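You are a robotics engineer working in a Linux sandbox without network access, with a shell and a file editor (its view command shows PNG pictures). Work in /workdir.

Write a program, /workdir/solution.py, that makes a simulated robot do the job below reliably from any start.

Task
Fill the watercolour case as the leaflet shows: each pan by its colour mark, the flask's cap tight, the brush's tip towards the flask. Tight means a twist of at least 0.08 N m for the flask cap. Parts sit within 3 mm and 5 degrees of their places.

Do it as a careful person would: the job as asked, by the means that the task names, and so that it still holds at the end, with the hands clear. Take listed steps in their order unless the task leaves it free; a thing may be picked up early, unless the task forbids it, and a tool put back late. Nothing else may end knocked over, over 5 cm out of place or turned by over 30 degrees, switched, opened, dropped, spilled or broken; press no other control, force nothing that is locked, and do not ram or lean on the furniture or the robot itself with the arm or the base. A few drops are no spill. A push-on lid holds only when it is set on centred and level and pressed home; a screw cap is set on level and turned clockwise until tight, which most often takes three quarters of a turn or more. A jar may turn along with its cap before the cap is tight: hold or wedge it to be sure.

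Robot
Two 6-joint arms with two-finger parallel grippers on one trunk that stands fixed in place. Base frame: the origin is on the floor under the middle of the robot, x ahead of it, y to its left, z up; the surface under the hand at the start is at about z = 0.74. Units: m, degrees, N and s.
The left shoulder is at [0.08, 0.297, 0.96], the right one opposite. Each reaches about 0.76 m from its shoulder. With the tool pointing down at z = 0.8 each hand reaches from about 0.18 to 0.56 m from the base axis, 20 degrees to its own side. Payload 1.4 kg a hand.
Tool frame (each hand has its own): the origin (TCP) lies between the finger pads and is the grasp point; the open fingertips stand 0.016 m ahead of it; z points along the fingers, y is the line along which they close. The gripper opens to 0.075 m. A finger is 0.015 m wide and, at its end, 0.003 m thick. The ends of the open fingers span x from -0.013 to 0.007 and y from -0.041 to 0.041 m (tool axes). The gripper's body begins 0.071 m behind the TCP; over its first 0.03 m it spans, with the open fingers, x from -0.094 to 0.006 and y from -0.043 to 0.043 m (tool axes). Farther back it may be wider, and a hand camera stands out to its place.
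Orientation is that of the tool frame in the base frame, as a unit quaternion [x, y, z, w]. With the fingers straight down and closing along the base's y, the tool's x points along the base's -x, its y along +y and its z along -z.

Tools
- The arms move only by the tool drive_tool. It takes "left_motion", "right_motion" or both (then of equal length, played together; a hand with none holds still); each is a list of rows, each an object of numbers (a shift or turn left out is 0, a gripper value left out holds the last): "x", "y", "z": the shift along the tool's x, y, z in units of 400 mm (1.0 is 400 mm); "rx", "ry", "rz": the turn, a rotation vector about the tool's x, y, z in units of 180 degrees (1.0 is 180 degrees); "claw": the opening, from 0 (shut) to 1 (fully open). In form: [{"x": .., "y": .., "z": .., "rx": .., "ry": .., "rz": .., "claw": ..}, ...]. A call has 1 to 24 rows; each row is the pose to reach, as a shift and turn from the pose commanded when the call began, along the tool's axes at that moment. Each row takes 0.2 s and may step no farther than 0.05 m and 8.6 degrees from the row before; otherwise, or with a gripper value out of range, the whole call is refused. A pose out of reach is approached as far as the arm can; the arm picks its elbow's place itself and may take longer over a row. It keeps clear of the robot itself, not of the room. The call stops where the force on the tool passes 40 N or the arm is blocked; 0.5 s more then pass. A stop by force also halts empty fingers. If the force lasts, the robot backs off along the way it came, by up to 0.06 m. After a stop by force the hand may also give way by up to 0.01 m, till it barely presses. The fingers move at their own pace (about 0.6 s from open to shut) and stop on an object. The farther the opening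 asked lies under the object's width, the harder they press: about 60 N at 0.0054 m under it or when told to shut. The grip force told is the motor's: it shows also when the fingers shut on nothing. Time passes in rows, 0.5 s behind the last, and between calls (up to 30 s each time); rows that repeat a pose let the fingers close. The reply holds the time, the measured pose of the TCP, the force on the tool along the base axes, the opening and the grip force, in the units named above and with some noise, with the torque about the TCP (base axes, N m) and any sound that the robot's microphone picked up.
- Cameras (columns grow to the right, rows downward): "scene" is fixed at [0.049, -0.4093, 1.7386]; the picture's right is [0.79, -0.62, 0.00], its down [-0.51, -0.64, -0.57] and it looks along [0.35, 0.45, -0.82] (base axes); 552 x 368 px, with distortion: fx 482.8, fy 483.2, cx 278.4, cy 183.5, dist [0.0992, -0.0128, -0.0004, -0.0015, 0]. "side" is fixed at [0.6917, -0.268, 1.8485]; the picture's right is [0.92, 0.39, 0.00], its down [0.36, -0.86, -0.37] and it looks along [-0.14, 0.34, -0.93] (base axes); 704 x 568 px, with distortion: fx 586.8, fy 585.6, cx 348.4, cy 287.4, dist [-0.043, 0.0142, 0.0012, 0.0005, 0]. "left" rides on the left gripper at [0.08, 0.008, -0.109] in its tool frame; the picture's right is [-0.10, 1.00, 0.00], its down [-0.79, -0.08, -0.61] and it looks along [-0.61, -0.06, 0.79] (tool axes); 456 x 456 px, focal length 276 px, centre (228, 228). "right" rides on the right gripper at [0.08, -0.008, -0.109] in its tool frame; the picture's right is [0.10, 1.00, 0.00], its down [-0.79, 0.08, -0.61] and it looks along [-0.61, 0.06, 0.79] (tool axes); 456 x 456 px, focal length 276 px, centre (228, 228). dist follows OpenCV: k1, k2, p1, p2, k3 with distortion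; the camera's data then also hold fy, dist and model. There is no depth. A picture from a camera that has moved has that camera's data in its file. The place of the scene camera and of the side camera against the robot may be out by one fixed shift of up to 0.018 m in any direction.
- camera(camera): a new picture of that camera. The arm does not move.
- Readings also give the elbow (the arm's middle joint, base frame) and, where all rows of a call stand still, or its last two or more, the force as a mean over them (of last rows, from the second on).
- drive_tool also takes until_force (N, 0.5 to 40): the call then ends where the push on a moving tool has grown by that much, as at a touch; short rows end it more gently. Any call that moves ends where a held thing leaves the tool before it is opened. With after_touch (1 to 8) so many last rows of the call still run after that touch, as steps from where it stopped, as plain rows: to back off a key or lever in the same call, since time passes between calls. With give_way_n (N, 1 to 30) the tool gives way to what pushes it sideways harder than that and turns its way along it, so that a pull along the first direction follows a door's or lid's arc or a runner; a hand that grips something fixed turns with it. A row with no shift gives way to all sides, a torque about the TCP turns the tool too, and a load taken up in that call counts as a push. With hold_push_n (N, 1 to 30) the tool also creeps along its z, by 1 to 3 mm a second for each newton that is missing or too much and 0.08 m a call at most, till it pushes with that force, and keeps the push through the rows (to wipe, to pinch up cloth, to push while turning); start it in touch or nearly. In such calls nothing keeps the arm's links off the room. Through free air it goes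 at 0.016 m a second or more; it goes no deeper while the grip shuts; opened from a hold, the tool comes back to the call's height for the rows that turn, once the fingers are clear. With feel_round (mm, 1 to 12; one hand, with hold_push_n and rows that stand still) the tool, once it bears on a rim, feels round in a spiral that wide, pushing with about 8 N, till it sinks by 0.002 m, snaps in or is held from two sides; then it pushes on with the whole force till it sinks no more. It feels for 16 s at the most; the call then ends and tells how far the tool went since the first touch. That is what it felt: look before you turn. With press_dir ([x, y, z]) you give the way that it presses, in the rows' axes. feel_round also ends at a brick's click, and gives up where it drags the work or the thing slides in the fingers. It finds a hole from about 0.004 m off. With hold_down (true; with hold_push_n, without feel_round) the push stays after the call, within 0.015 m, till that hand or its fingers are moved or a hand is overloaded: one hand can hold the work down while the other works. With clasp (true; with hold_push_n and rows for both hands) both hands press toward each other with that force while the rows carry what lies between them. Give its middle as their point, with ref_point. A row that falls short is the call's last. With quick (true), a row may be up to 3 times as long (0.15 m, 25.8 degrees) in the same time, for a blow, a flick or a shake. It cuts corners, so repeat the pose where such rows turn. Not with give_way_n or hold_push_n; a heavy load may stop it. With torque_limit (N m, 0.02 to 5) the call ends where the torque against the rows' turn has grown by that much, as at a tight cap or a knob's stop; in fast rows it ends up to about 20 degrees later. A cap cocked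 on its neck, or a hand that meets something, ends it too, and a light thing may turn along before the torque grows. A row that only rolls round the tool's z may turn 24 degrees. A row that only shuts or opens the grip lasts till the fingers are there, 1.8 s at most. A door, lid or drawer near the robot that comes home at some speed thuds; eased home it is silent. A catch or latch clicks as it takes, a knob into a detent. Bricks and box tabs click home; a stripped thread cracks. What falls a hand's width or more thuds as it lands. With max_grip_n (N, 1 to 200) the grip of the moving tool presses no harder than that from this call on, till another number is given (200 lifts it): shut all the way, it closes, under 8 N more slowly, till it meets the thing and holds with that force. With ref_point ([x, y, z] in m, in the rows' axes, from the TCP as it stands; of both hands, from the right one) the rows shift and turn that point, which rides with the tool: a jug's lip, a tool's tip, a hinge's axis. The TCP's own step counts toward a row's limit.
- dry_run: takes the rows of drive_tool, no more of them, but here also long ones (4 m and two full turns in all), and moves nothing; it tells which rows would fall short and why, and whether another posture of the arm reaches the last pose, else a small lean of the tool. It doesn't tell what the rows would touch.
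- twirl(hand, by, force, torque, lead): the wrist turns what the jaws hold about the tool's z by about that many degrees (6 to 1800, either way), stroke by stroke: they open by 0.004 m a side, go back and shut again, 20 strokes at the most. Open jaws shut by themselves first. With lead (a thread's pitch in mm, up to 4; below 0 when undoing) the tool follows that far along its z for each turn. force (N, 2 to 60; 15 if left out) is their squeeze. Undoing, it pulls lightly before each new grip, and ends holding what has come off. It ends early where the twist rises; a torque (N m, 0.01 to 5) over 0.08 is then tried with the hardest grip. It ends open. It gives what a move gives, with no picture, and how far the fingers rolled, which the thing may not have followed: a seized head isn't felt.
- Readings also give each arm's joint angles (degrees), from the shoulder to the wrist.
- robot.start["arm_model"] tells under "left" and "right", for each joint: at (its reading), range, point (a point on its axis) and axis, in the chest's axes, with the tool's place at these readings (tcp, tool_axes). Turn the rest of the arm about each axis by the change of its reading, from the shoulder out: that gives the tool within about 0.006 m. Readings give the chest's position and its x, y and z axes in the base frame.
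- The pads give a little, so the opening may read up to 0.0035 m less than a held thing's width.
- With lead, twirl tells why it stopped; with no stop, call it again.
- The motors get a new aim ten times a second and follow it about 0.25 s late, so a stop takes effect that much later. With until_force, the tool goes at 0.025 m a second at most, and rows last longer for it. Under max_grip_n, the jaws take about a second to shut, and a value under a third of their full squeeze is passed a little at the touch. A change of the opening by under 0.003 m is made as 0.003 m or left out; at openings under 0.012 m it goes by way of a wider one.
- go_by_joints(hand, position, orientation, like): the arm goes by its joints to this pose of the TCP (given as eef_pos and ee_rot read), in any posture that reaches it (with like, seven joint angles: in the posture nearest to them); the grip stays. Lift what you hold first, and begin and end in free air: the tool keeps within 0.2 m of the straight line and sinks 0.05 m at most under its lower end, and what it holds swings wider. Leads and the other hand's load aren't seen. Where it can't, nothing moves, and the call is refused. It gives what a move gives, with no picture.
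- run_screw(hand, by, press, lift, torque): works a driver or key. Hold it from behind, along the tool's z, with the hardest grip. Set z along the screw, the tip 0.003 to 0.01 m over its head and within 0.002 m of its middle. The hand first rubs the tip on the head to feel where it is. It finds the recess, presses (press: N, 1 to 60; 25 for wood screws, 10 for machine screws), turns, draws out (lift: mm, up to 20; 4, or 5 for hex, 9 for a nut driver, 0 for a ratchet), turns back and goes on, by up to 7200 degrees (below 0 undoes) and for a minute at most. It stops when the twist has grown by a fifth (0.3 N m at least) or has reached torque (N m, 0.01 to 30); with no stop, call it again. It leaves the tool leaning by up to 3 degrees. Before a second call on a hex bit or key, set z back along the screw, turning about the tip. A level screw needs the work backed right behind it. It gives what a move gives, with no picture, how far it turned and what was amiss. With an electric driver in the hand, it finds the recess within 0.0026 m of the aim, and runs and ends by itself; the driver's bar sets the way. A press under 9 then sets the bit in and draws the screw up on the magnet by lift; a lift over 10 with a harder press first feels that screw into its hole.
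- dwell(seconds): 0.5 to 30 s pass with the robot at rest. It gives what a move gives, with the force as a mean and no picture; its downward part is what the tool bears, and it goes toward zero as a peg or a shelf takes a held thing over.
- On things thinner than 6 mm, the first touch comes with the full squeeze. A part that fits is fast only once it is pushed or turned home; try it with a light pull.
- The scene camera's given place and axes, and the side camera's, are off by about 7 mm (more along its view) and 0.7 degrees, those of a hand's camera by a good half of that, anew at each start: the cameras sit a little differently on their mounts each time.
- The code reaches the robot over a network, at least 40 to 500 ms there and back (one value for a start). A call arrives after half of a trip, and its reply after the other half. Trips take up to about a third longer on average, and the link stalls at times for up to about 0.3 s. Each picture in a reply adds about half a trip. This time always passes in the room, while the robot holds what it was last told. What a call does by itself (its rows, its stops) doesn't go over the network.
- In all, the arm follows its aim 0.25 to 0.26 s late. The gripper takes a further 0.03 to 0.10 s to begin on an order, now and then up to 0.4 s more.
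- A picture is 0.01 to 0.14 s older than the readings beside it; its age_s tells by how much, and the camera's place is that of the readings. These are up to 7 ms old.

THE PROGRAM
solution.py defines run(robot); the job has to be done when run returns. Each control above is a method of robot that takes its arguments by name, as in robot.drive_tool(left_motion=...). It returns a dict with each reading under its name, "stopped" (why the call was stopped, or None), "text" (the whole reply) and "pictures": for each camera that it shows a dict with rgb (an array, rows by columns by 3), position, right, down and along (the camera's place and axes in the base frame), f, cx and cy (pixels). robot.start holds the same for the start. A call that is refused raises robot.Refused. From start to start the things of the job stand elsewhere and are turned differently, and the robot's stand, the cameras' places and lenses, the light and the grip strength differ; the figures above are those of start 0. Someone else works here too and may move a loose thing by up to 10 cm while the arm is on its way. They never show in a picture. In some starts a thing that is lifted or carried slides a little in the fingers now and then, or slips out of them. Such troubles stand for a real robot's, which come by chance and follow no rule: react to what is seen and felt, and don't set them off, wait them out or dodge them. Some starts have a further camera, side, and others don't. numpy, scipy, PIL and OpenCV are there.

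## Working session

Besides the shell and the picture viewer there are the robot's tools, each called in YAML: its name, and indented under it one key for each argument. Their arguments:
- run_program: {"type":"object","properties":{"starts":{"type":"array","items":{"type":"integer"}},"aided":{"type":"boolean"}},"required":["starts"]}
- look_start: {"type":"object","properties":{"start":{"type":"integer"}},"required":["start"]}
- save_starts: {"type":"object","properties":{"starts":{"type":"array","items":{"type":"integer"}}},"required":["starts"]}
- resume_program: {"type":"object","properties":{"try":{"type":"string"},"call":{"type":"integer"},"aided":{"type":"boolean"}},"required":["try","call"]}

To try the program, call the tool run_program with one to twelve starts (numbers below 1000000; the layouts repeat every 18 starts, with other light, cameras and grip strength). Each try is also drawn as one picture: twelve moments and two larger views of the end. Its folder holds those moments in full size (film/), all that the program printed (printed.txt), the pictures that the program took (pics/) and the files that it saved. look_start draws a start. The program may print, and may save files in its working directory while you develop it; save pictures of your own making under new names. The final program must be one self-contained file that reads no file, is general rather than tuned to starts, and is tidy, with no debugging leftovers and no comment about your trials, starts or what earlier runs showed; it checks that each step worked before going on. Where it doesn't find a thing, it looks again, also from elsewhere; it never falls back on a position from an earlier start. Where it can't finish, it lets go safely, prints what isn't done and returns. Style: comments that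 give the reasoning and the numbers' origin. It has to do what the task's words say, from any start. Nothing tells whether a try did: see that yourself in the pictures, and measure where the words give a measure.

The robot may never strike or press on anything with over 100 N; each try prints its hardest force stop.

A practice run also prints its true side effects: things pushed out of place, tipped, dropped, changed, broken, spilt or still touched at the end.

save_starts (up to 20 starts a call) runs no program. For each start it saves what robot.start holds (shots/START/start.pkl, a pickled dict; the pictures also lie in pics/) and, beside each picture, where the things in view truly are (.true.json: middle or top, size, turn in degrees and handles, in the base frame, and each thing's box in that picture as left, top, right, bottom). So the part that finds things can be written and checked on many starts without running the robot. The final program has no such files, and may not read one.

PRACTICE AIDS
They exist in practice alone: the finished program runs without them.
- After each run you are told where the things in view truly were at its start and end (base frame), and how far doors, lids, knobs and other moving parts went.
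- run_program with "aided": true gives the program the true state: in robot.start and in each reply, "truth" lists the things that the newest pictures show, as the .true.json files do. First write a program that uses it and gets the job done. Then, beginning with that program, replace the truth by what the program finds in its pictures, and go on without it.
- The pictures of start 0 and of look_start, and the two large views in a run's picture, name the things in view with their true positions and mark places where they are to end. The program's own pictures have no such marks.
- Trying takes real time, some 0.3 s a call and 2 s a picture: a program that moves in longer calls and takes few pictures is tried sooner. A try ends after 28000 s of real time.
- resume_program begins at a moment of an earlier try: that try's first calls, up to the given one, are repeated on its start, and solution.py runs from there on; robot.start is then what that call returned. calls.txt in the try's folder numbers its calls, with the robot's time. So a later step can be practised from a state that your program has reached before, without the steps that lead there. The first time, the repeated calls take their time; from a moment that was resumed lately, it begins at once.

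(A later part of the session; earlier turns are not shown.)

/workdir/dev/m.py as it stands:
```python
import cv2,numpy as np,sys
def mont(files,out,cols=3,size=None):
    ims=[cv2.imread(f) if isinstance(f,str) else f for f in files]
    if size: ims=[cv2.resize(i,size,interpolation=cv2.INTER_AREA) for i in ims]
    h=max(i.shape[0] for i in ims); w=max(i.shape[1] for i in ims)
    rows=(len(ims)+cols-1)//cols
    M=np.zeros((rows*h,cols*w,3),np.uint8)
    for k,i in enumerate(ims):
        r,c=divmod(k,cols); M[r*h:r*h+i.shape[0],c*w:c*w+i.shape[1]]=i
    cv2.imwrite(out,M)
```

View /tmp/e0.png

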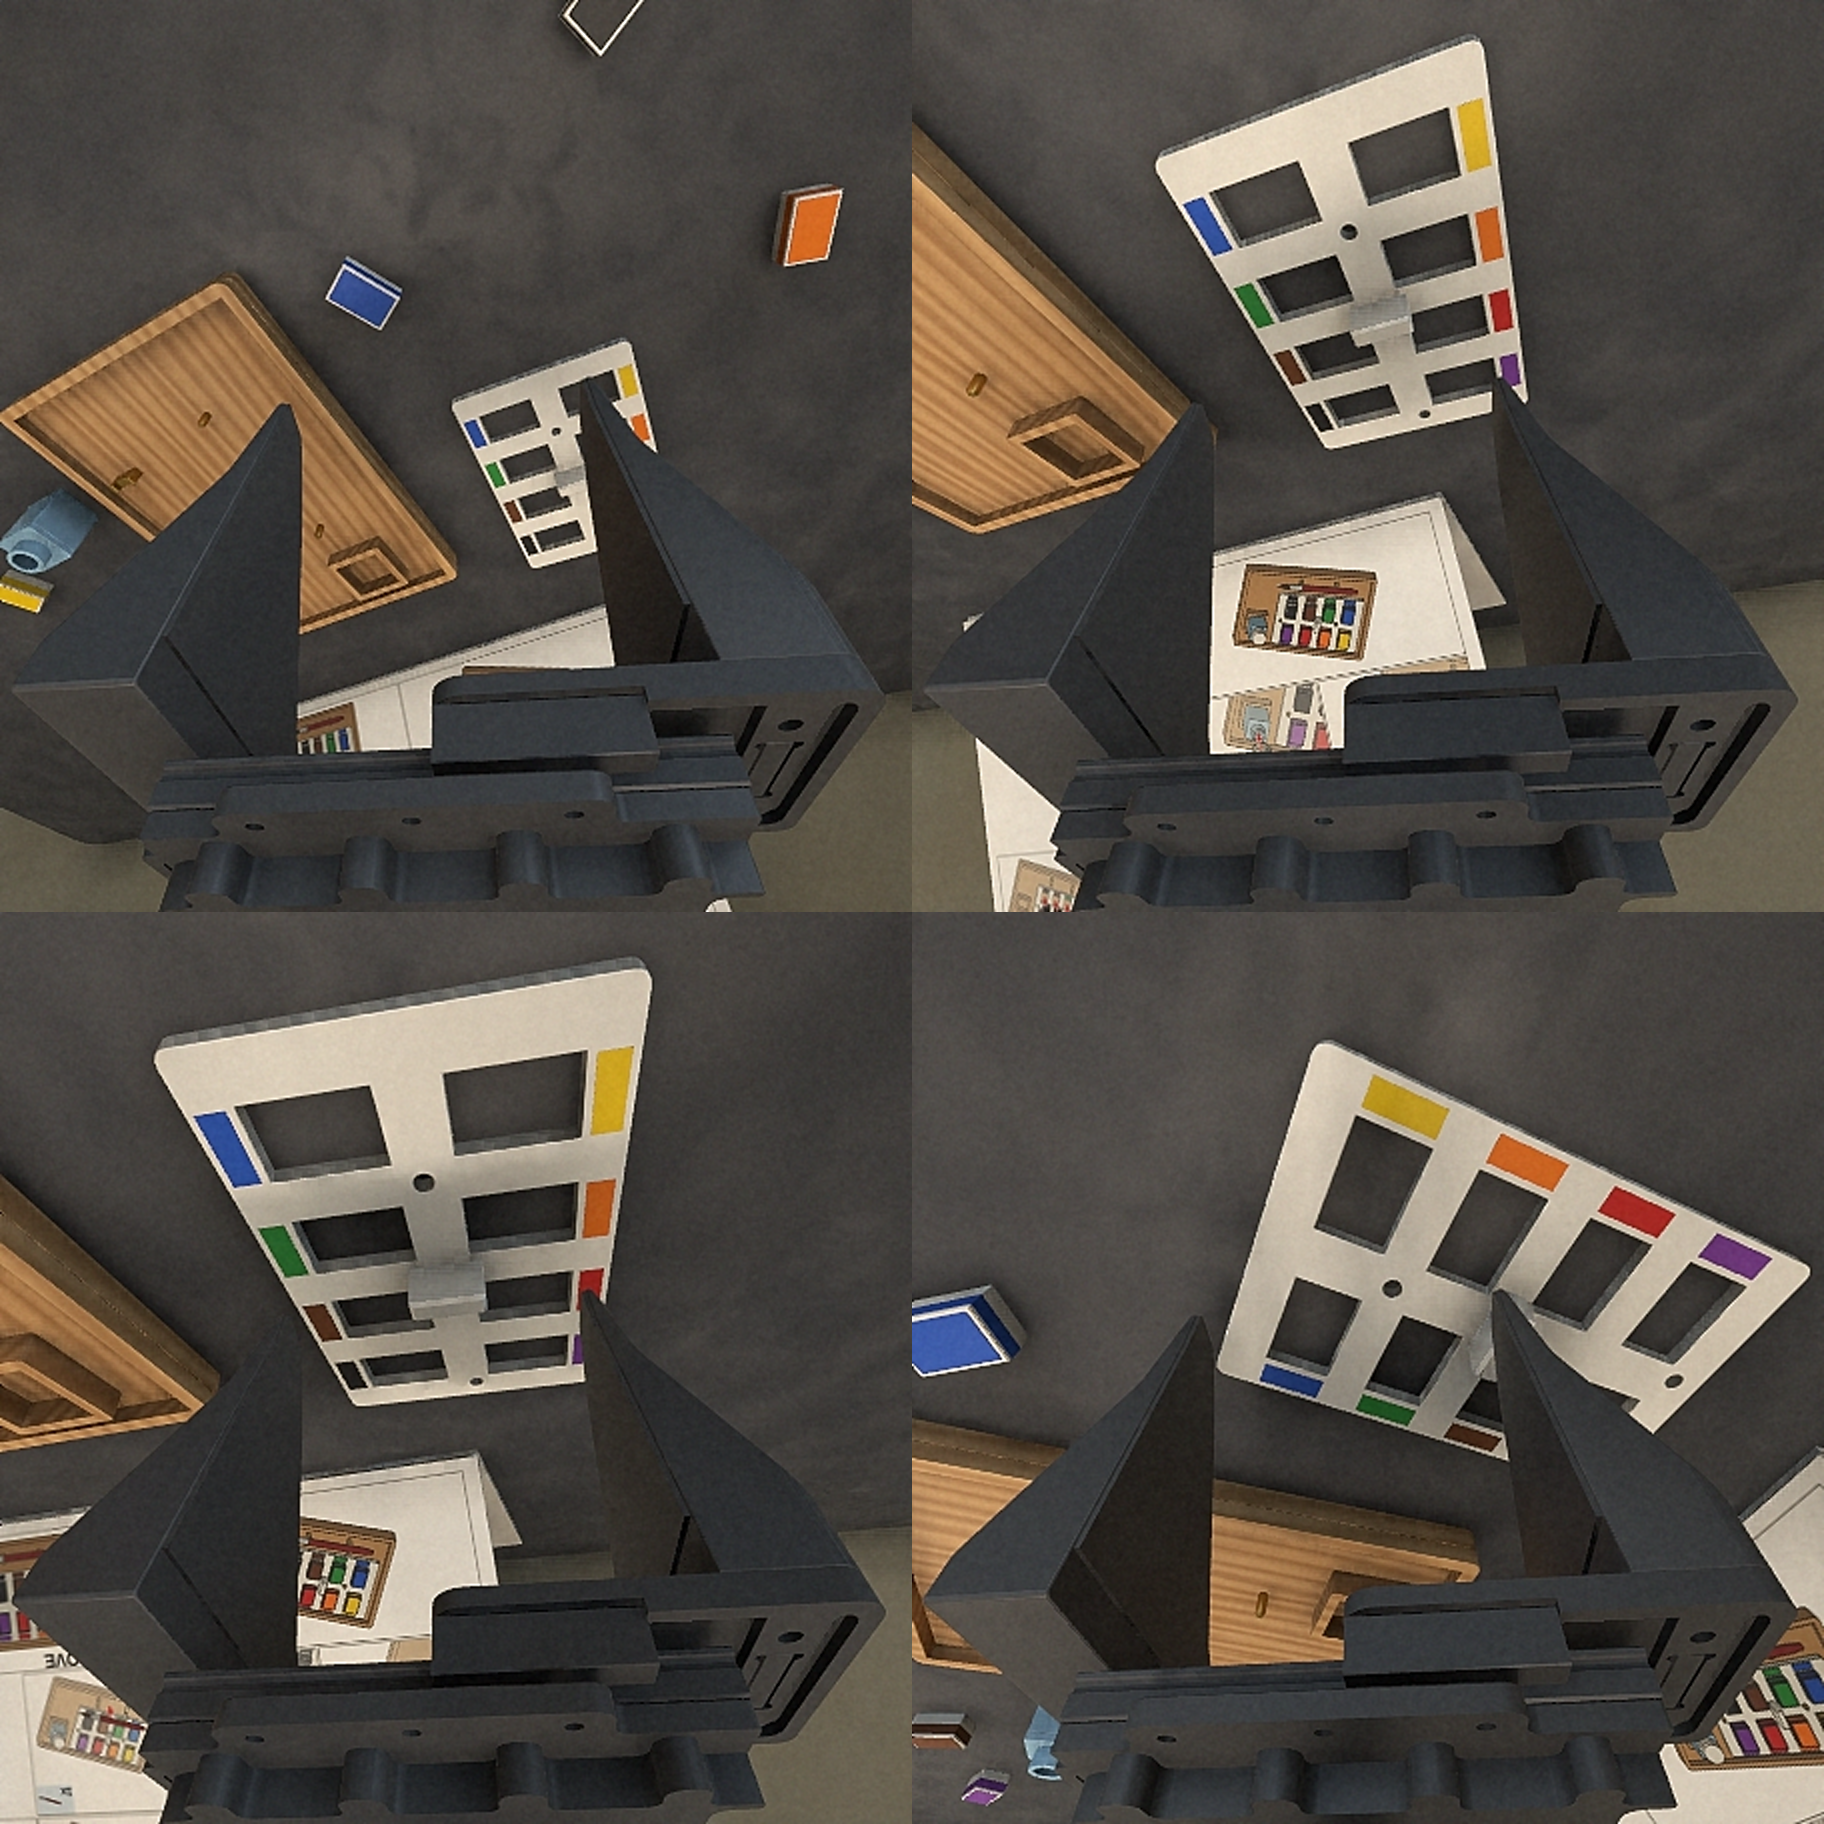

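View /tmp/e1.png

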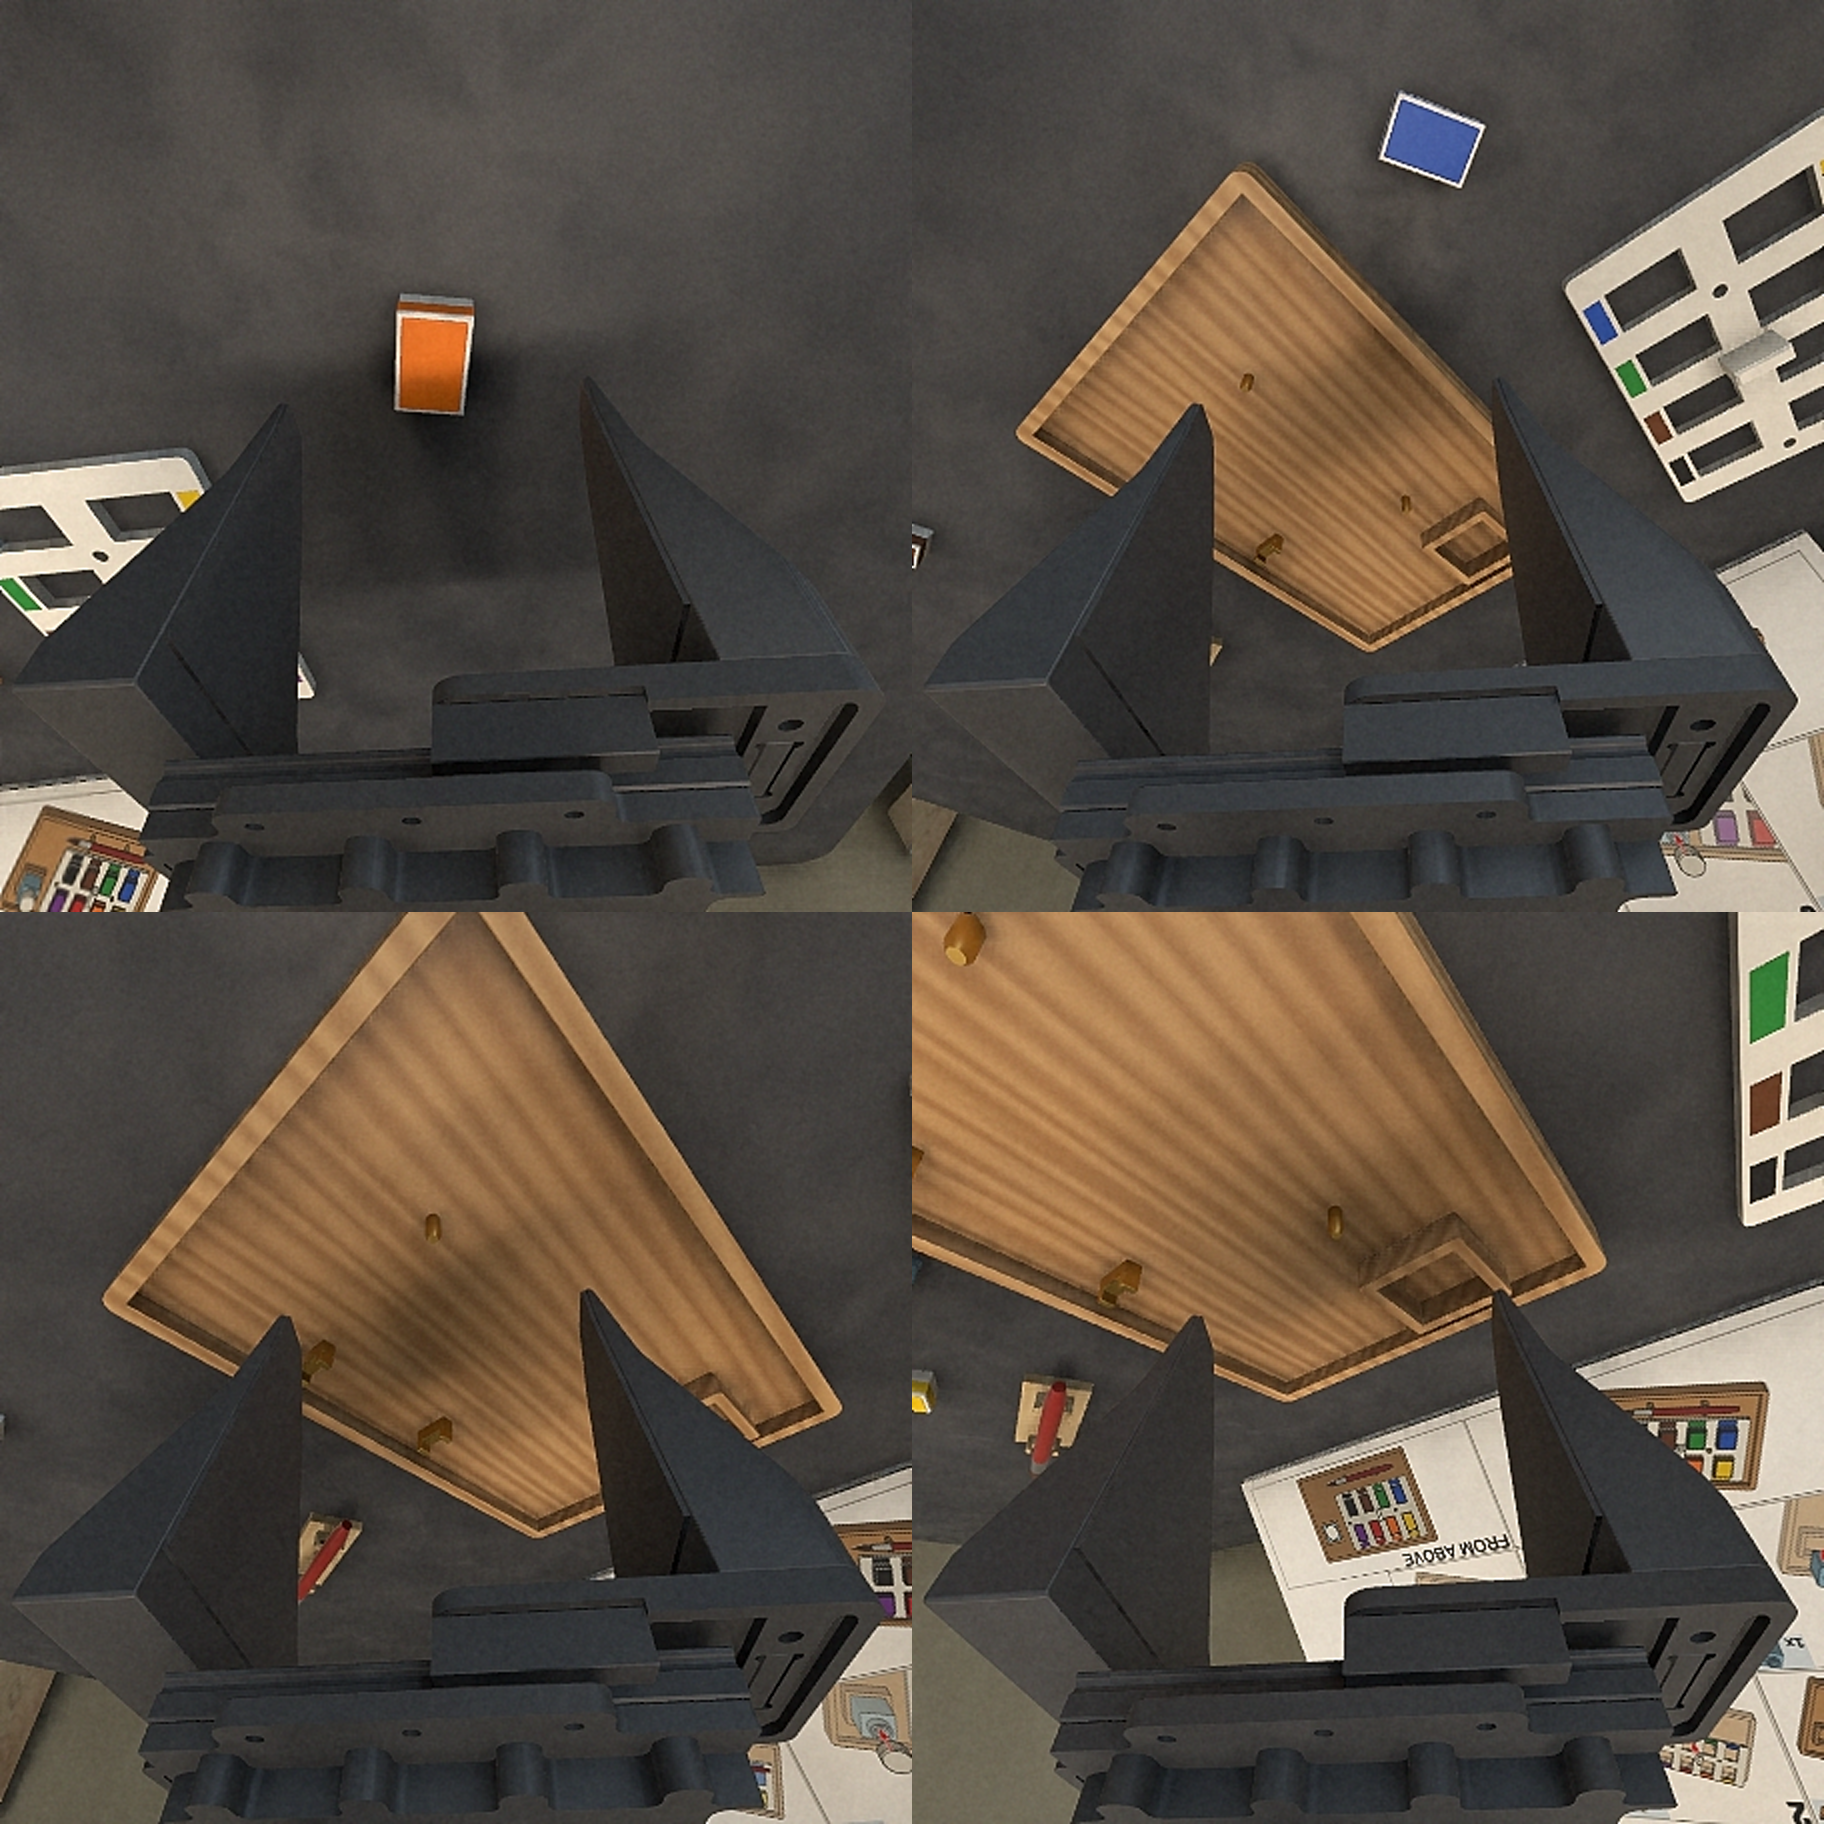

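View /tmp/e2.png

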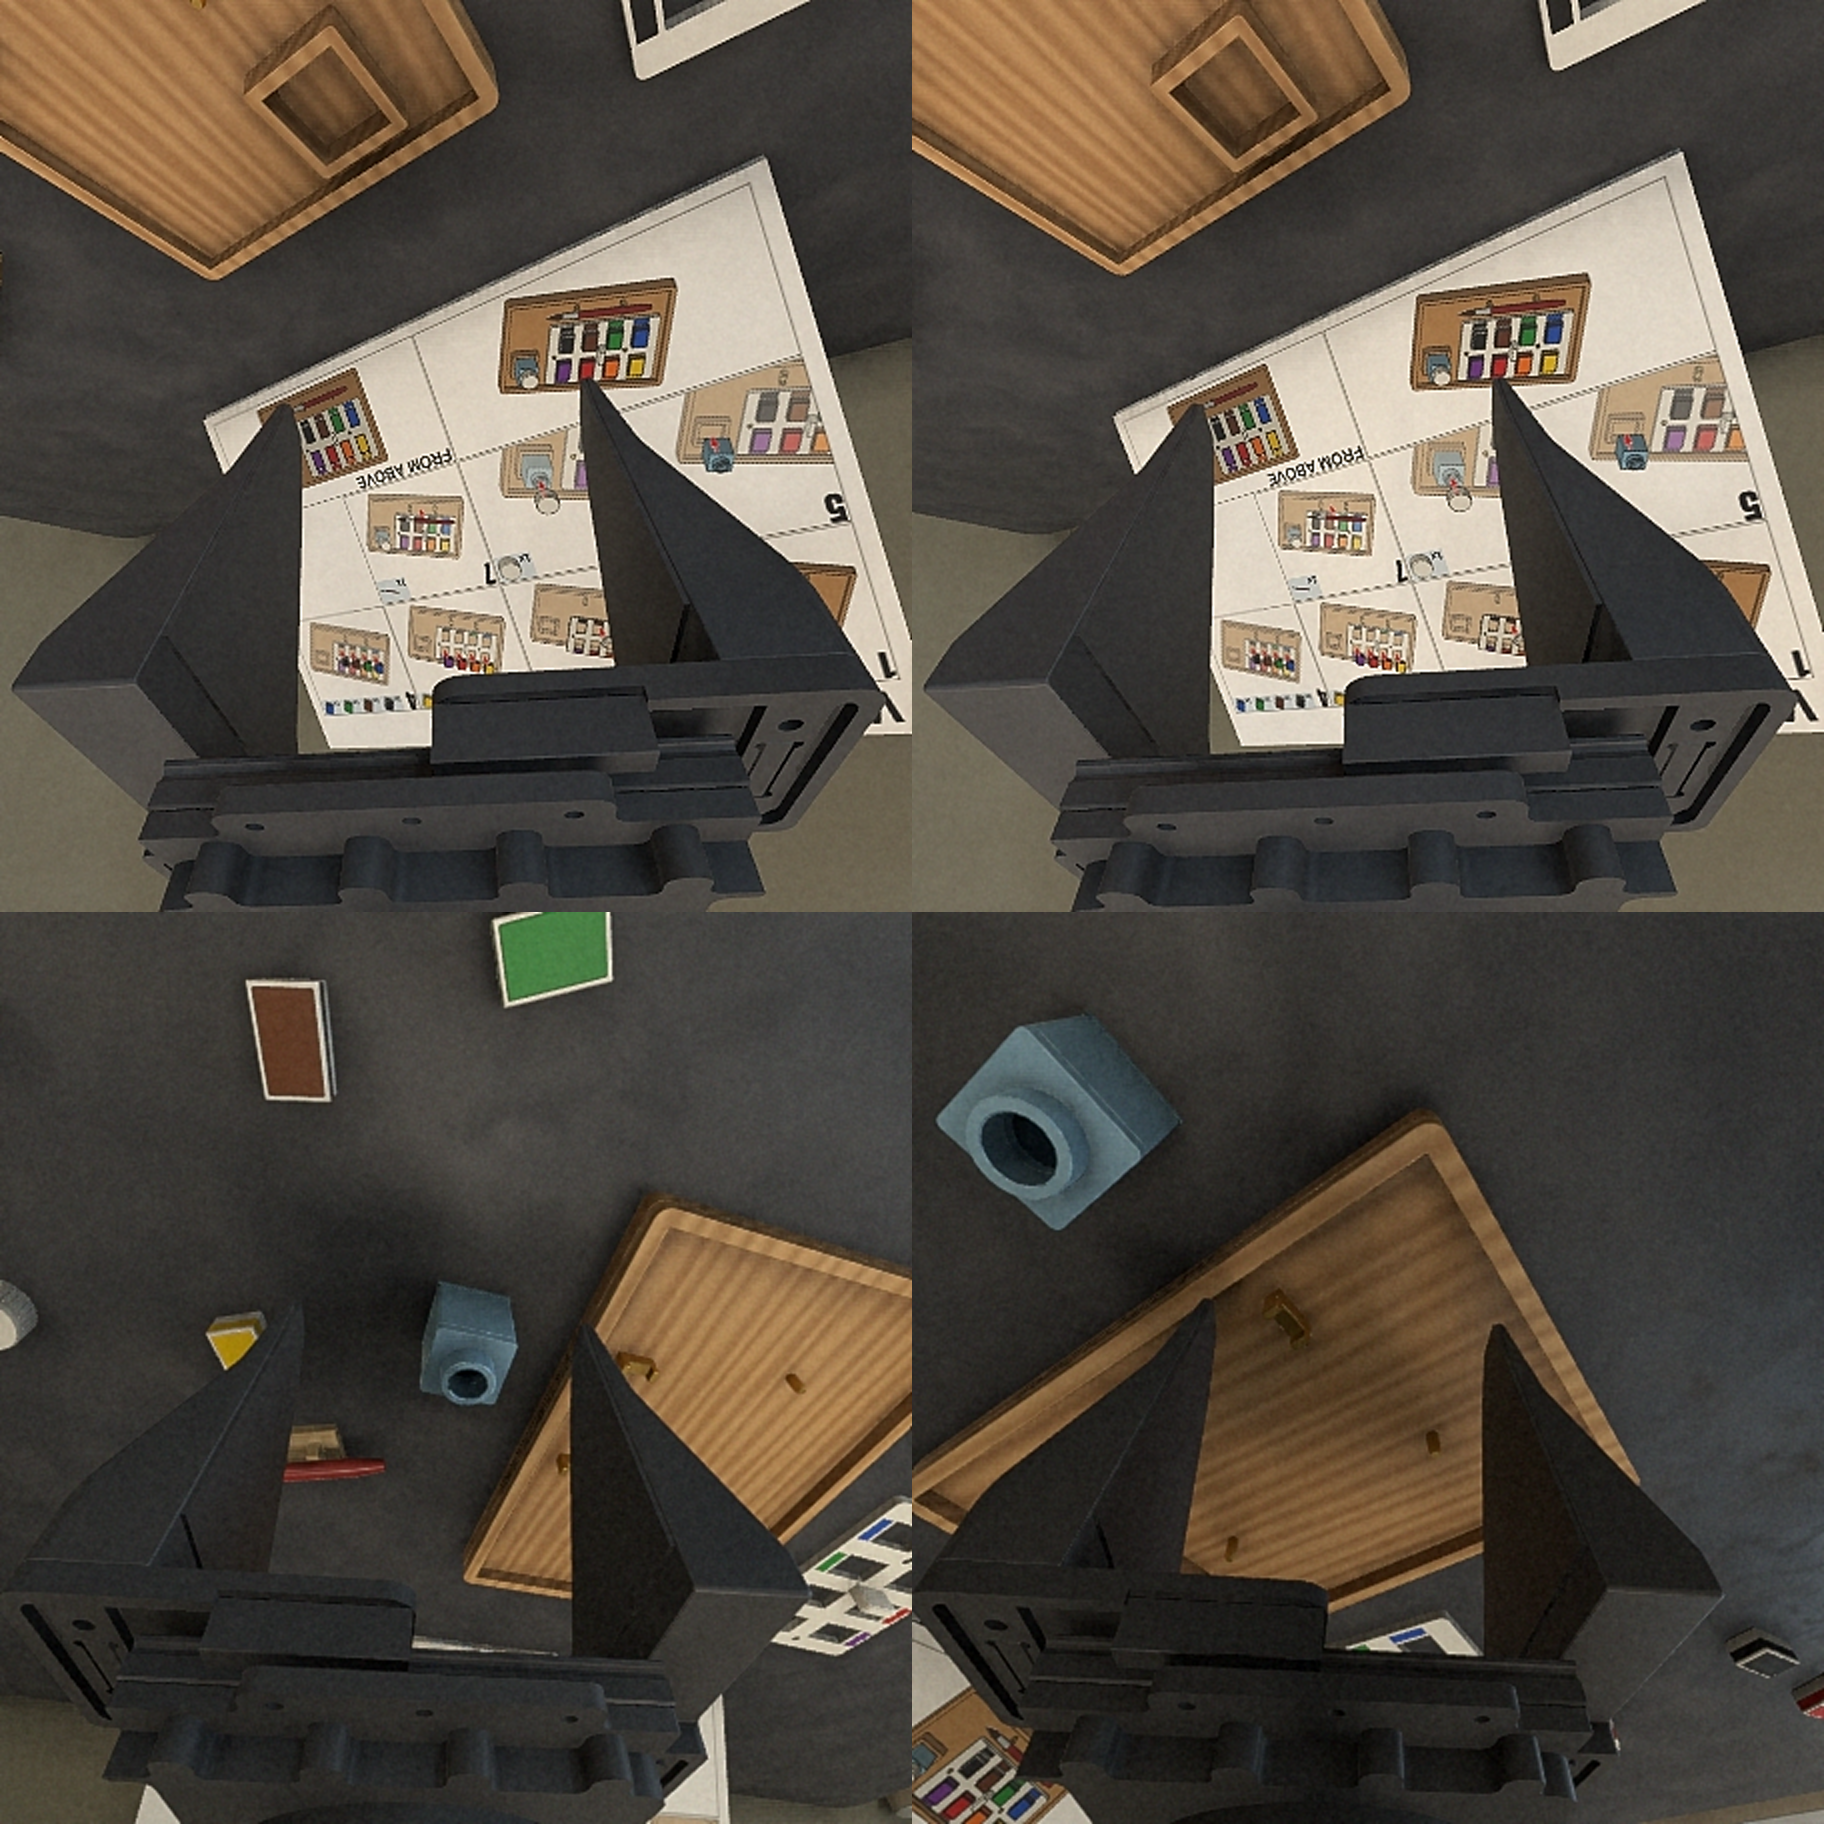

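View /tmp/e3.png

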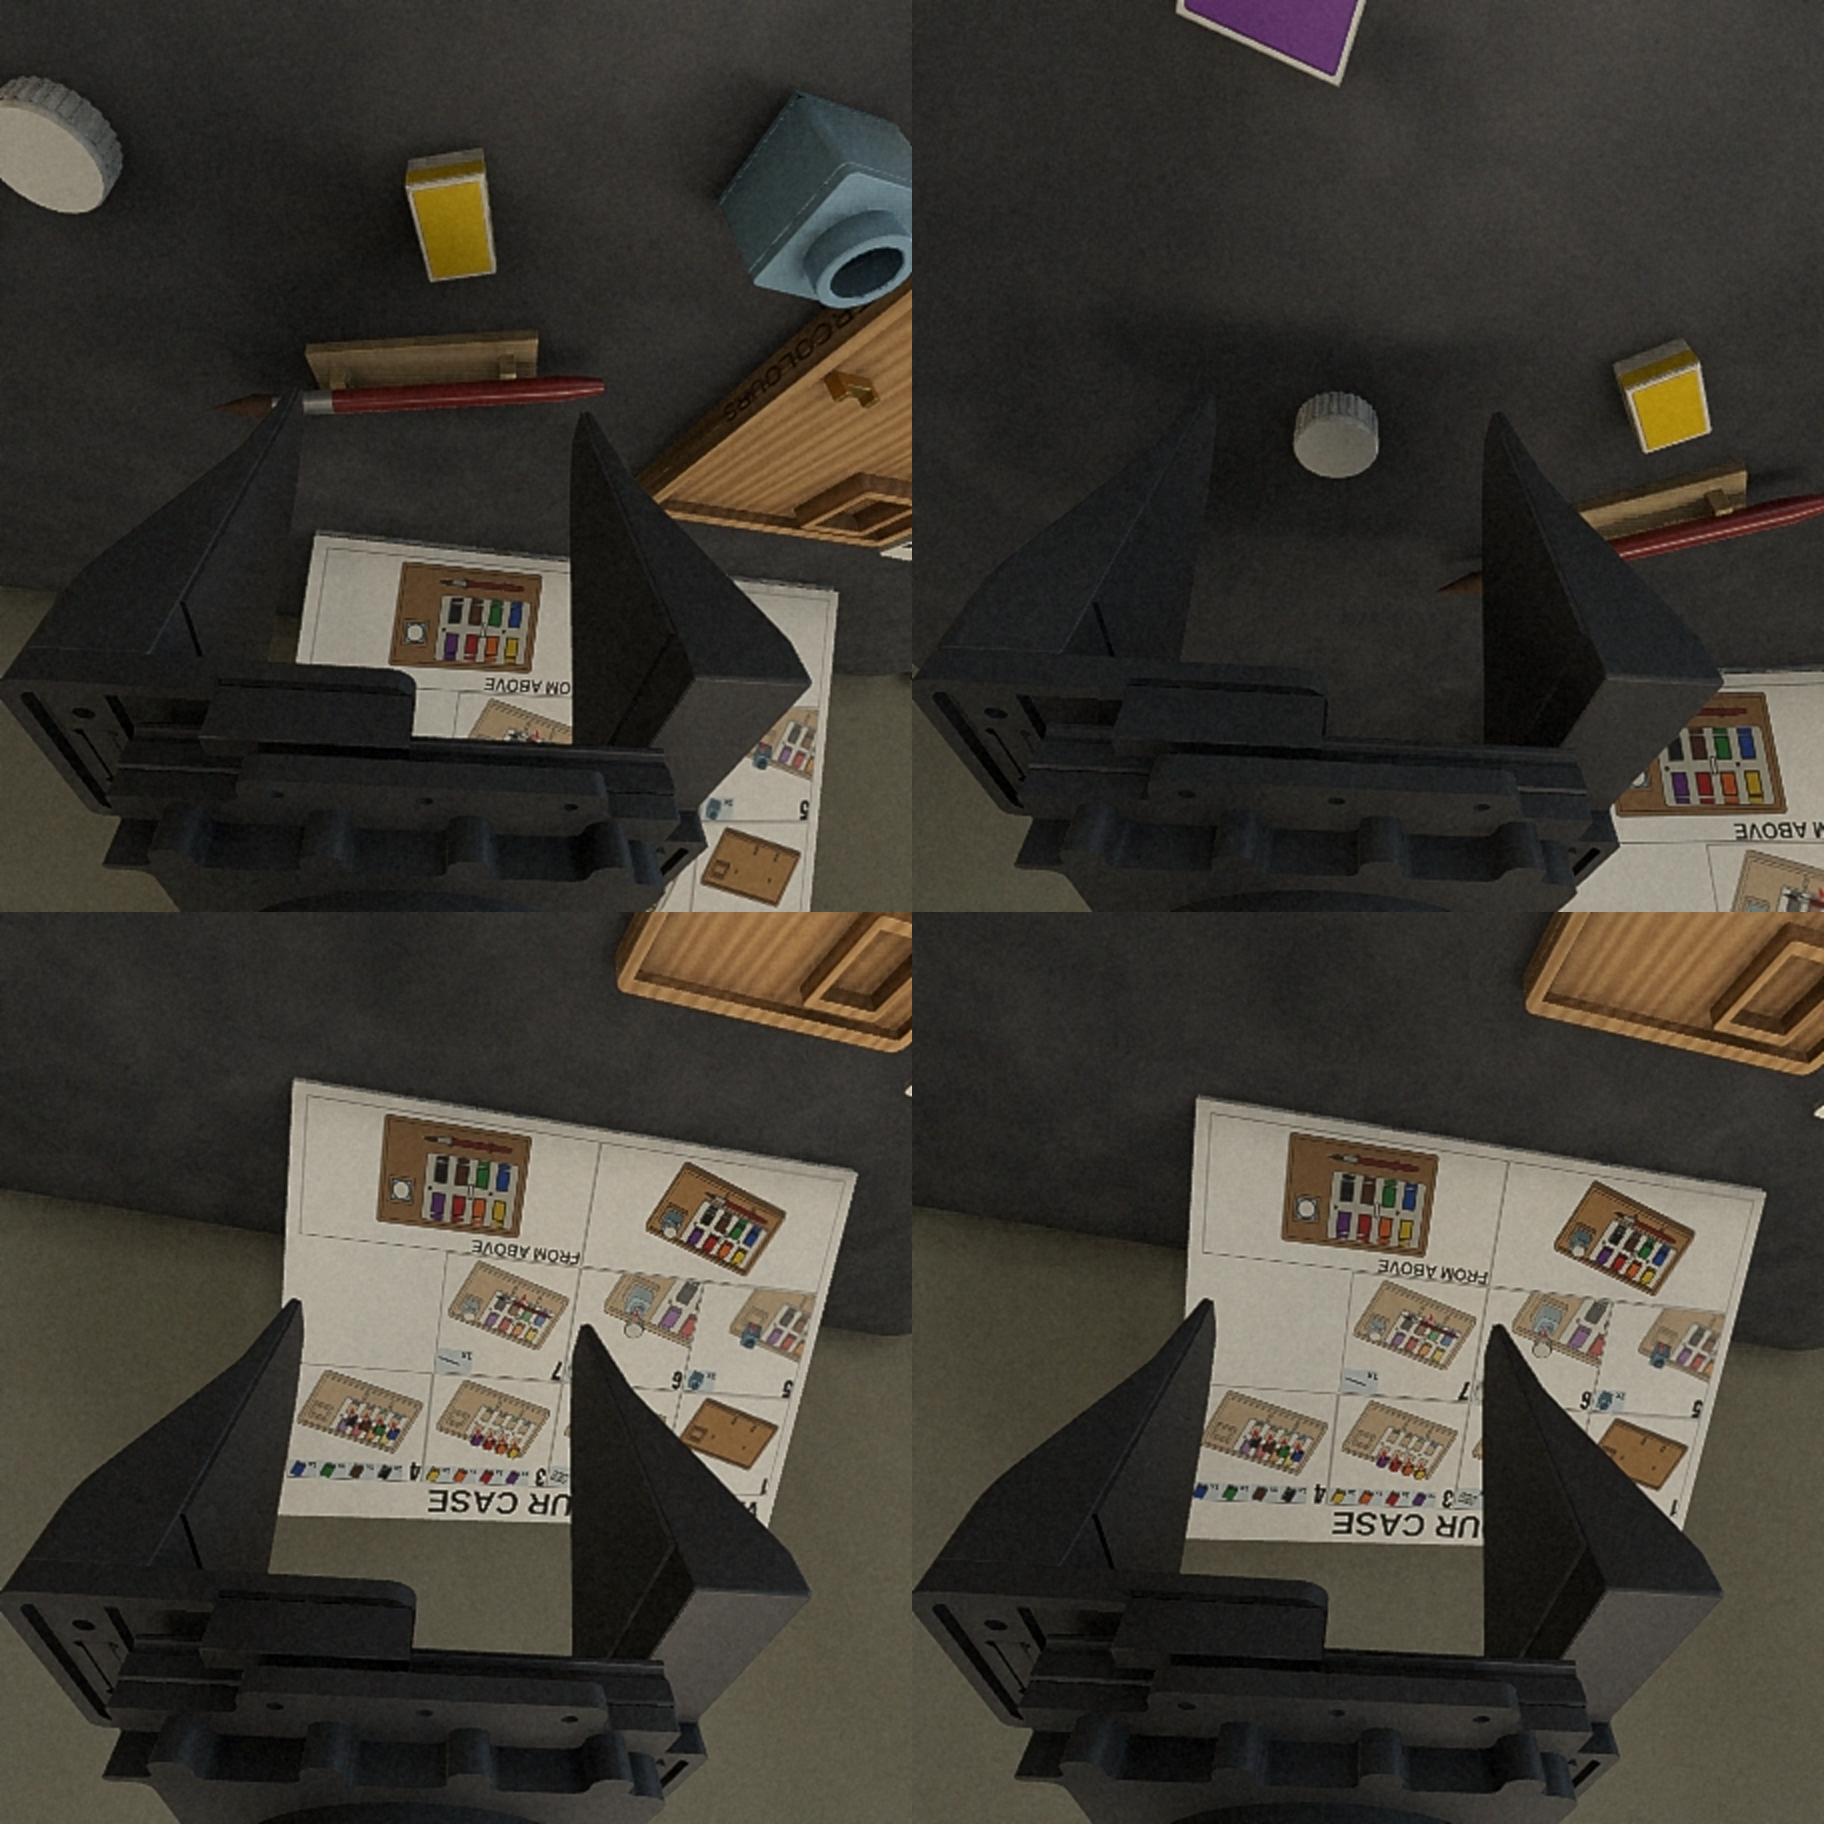

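```bash
cd /workdir; cat > dev/simple.py <<'E'
import numpy as np, pickle, time
from scipy.spatial.transform import Rotation as Rot
def pose(r,h):
    return np.array(r[h+'_eef_pos']), Rot.from_quat(r[h+'_ee_rot']).as_matrix()
def toolR(az,tilt=0,side=0):
    D=np.diag([-1.,1,-1])
    return Rot.from_euler('z',az,degrees=True).as_matrix()@Rot.from_euler('y',-tilt,degrees=True).as_matrix()@Rot.from_euler('x',side,degrees=True).as_matrix()@D
class A:
    def __init__(s,robot):
        s.robot=robot; s.r=robot.start; s.log=[]; s.verbose=True
    def rel(s,h,dp,dR=np.eye(3),claw=None,step=.03,hold=0,**kw):
        p0,R0=pose(s.r,h)
        d=R0.T@np.array(dp); w=R0.T@Rot.from_matrix(dR).as_rotvec(degrees=True)
        n=int(min(24-hold,max(1,np.ceil(np.linalg.norm(d)/step),np.ceil(np.linalg.norm(w)/7.5))))
        rows=[]
        for i in list(range(1,n+1))+[n]*hold:
            a=d*i/n/.4; b=w*i/n/180
            row=dict(x=a[0],y=a[1],z=a[2],rx=b[0],ry=b[1],rz=b[2])
            if claw is not None: row['claw']=claw
            rows.append({k:float(v) for k,v in row.items()})
        s.r=s.robot.drive_tool(**{h+'_motion':rows},**kw)
        return s.r
    def go(s,h,p,R,claw=None,it=2,**kw):
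        for k in range(it):
            p0,R0=pose(s.r,h)
            s.rel(h,np.array(p)-p0,R@R0.T,claw,**kw)
            p1,R1=pose(s.r,h)
        if s.verbose: print(h,'err',np.round((p1-p)*1000,1),np.round(Rot.from_matrix(R1@R.T).as_rotvec(degrees=True),1),s.r['stopped'],s.r[h+'_joint angles'],s.r[h+'_ft_force'],s.r[h+'_finger_gap'],s.r['t'])
    def show(s,h,tag=''):
        r=s.r; print(tag,r[h+'_eef_pos'],r[h+'_ft_force'],r[h+'_moment'],r[h+'_finger_gap'],r[h+'_finger_force'],r['stopped'],r['t'])
    def pic(s,c,tag):
        r=s.robot.camera(camera=c); s.log.append((tag,c,r,{k:v for k,v in s.r.items() if k!='pictures'}))
        return r
    def save(s,n='log.pkl'):
        pickle.dump(s.log,open(n,'wb'))
E
cat > solution.py <<'E'
import sys,os; sys.path.insert(0,'/workdir/dev')
from simple import *
def run(robot):
    print(os.getcwd())
    a=A(robot); h='left'
    a.go(h,[0.43,0.0957,0.81],toolR(6,0),claw=.4); r=a.pic(h,'pre'); print({k:v for k,v in r.items() if k not in('pictures','truth')})
    a.rel(h,[0,0,-0.06],until_force=4); a.show(h,'touch')
    a.rel(h,[0,0,0.003]); a.show(h,'up'); a.pic(h,'low')
    a.rel(h,[0,0,0],claw=0); a.show(h,'grip'); a.pic(h,'grip')
    for i in range(4):
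        a.rel(h,[-0.03,0,0],step=.01); a.show(h,'drag')
    a.pic(h,'dragged')
    a.rel(h,[0,0,0],Rot.from_euler('z',-35,degrees=True).as_matrix()); a.show(h,'turn');a.pic(h,'turned');a.pic('side','turned')
    a.rel(h,[0,0,0.05],step=.01); a.show(h,'lift');a.pic(h,'lift');a.pic('side','lift');a.pic('scene','lift')
    a.rel(h,[0,0,-0.05],step=.01); a.show(h,'down')
    a.rel(h,[0,0,0],claw=.4)
    a.rel(h,[0,0,0.1]);a.pic('side','end')
    a.save()
E
```

```text
(no output)
```

run_program:
  starts: [12]
  aided: true

```text
start 12: the program ran to its end; ended at 23 s after 24 calls; force stops 0; side effects: none; picture: runs/004_start12/film.png
truly, at the start (base frame, m): watercolour case middle [0.528, 0.024, 0.752], turned 6.0 degrees; pan insert middle [0.592, 0.222, 0.751], turned 0.0 degrees; paint pan middle [0.541, -0.201, 0.747], turned -59.0 degrees; paint pan middle [0.484, 0.366, 0.747], turned -102.0 degrees; paint pan middle [0.33, 0.382, 0.747], turned -53.0 degrees; paint pan middle [0.441, -0.316, 0.747], turned 160.0 degrees; paint pan middle [0.432, 0.153, 0.747], turned 125.0 degrees; paint pan middle [0.362, -0.142, 0.747], turned -146.0 degrees; paint pan middle [0.412, -0.207, 0.747], turned 110.0 degrees; paint pan middle [0.363, 0.297, 0.747], turned 29.0 degrees; water flask middle [0.493, -0.115, 0.764], turned -83.0 degrees; wash brush middle [0.615, -0.193, 0.757], turned -63.0 degrees; flask cap middle [0.562, -0.307, 0.747], turned -80.0 degrees
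truly, at the end (base frame, m): watercolour case middle [0.589, 0.025, 0.752], turned 8.0 degrees; pan insert middle [0.592, 0.222, 0.751], turned 0.0 degrees; paint pan middle [0.541, -0.201, 0.747], turned -59.0 degrees; paint pan middle [0.484, 0.366, 0.747], turned -102.0 degrees; paint pan middle [0.33, 0.382, 0.747], turned -53.0 degrees; paint pan middle [0.441, -0.316, 0.747], turned 160.0 degrees; paint pan middle [0.432, 0.153, 0.747], turned 125.0 degrees; paint pan middle [0.362, -0.142, 0.747], turned -146.0 degrees; paint pan middle [0.412, -0.207, 0.747], turned 110.0 degrees; paint pan middle [0.363, 0.297, 0.747], turned 29.0 degrees; water flask middle [0.493, -0.115, 0.764], turned -83.0 degrees; wash brush middle [0.615, -0.193, 0.757], turned -63.0 degrees; flask cap middle [0.562, -0.307, 0.747], turned -80.0 degrees; brush rest middle [0.612, -0.185, 0.748], turned -63.0 degrees
/workdir/runs/004_start12
left err [ 1.1 -0.6  2. ] [-0.1 -0.5 -0. ] None [25.8, 49.1, 0.0, 73.2, 57.2, 90.1, 31.8] [-1.9, 1.3, 1.9] 0.03 3.1
{'stopped': None, 'text': 'taken', 'taken': ''}
touch [0.4308, 0.0947, 0.76] [-0.5, 0.9, -0.2] [-0.02, 0.02, 0.0] 0.03 0.2 stopped in row 3 (left hand): the force on the tool changed by as much as was asked; the commanded pose now lies on the row's line, as far along as the tool got 6.5
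up [0.4306, 0.0947, 0.7603] [-0.3, -0.3, -0.5] [0.01, 0.0, 0.02] 0.03 0.1 None 7.4
grip [0.4302, 0.0947, 0.7603] [0.1, 0.8, -0.2] [0.0, -0.03, -0.04] 0.0 41.0 None 8.7
drag [0.4009, 0.0964, 0.7572] [3.4, -1.2, -0.9] [0.01, -0.01, -0.04] 0.0 41.2 None 10.3
drag [0.3718, 0.0955, 0.7572] [4.7, -2.1, -2.8] [0.0, 0.03, -0.04] 0.0 41.1 None 11.8
drag [0.3418, 0.0964, 0.7575] [3.3, -1.7, -1.4] [0.03, 0.0, -0.01] 0.0 41.1 None 13.0
drag [0.3117, 0.0963, 0.7585] [3.6, -2.1, -1.8] [0.03, 0.01, -0.08] 0.0 41.0 None 14.3
turn [0.3113, 0.0959, 0.7634] [-1.6, 1.1, 0.4] [0.01, -0.03, 0.04] 0.0 41.4 None 16.1
lift [0.3086, 0.0963, 0.8056] [0.2, 0.4, -2.0] [-0.03, 0.01, 0.02] 0.0 41.3 None 18.2
down [0.3156, 0.0913, 0.7648] [-0.4, 0.3, 3.0] [0.01, 0.02, 0.06] 0.0 41.2 None 20.5
```

```bash
cd /workdir/dev; cat >> m.py <<'E'
def logmont(path,out='/tmp/v.png',sel=None,cols=4,scale=1.0):
    import pickle
    L=pickle.load(open(path,'rb')); ims=[]
    for k,e in enumerate(L):
        if sel is not None and k not in sel: continue
        t,c,r=e[:3]
        im=r['pictures'][c]['rgb'][...,::-1].copy()
        s=scale*456/im.shape[1]
        im=cv2.resize(im,None,fx=s,fy=s,interpolation=cv2.INTER_CUBIC if s>1 else cv2.INTER_AREA)
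        cv2.putText(im,f'{k} {t}',(4,16),0,.5,(0,255,255),1); ims.append(im)
    mont(ims,out,cols)
E
python3 -c "
from m import *
logmont('../runs/004_start12/log.pkl',sel=[0,1,2,8])
import pickle
L=pickle.load(open('../runs/004_start12/log.pkl','rb'))
for e in L[:4]: print([t for t in e[2]['truth'] if 'case' in t['name']] if isinstance(e[2]['truth'],list) else e[2]['truth'])
"
```

```text
[{'name': 'watercolour case', 'centre': [0.589, 0.025, 0.752], 'size': [0.25, 0.17, 0.024], 'yaw': 8.0, 'tilt': 0, 'foot_top_z': [0.74, 0.764]}]
[{'name': 'watercolour case', 'centre': [0.589, 0.025, 0.752], 'size': [0.25, 0.17, 0.024], 'yaw': 8.0, 'tilt': 0, 'foot_top_z': [0.74, 0.764]}]
[{'name': 'watercolour case', 'centre': [0.589, 0.025, 0.752], 'size': [0.25, 0.17, 0.024], 'yaw': 8.0, 'tilt': 0, 'foot_top_z': [0.74, 0.764]}]
[{'name': 'watercolour case', 'centre': [0.589, 0.025, 0.752], 'size': [0.25, 0.17, 0.024], 'yaw': 8.0, 'tilt': 0, 'foot_top_z': [0.74, 0.764]}]
```

View /tmp/v.png

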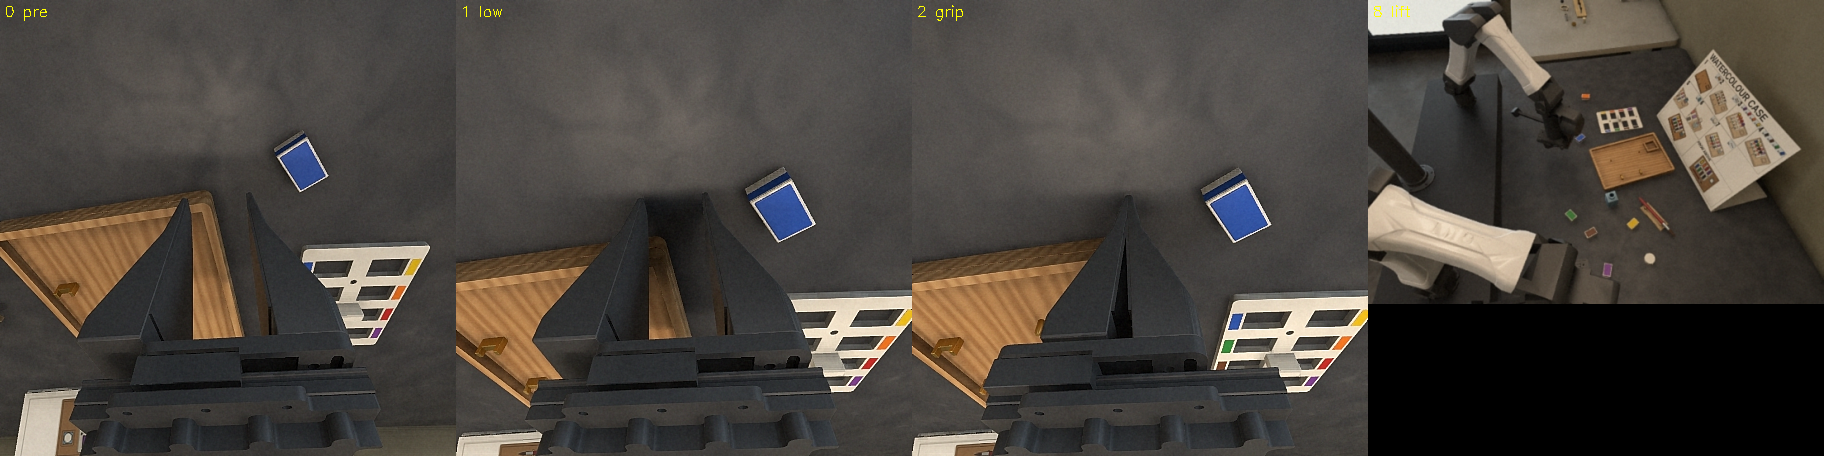

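```bash
cd /workdir; cat > solution.py <<'E'
import sys,os; sys.path.insert(0,'/workdir/dev')
from simple import *
def run(robot):
    a=A(robot); h='left'
    a.go(h,[0.43,0.0957,0.81],toolR(6,0),claw=.4); r=a.pic(h,'pre')
    c=[t for t in r['truth'] if 'case' in t['name']][0]
    p=np.array(c['centre'])+Rot.from_euler('z',c['yaw'],degrees=True).apply([-.09,.0815,0]); p[2]=.8
    a.go(h,p,toolR(c['yaw'],8)); a.pic(h,'pre')
    a.rel(h,[0,0,-0.06],until_force=4); a.show(h,'touch')
    a.rel(h,[0,0,0.003]); a.show(h,'up'); a.pic(h,'low')
    a.rel(h,[0,0,0],claw=0); a.show(h,'grip'); a.pic(h,'grip')
    for i in range(5):
        a.rel(h,[-0.03,0,0],step=.01); a.show(h,'drag')
    a.pic(h,'dragged')
    a.rel(h,[0,0,0],Rot.from_euler('z',-35,degrees=True).as_matrix()); a.show(h,'turn');a.pic(h,'turned');a.pic('side','turned')
    a.rel(h,[0,0,0.05],step=.01); a.show(h,'lift');a.pic(h,'lift');a.pic('side','lift');r=a.pic('scene','lift')
    print([t for t in r['truth'] if 'case' in t['name']], robot.dwell(seconds=1)['left_ft_force'])
    a.rel(h,[0,0,-0.05],step=.01); a.show(h,'down')
    a.rel(h,[0,0,0],claw=.4)
    a.rel(h,[0,0,0.1]);a.pic('side','end')
    a.save()
E
```

```text
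(no output)
```

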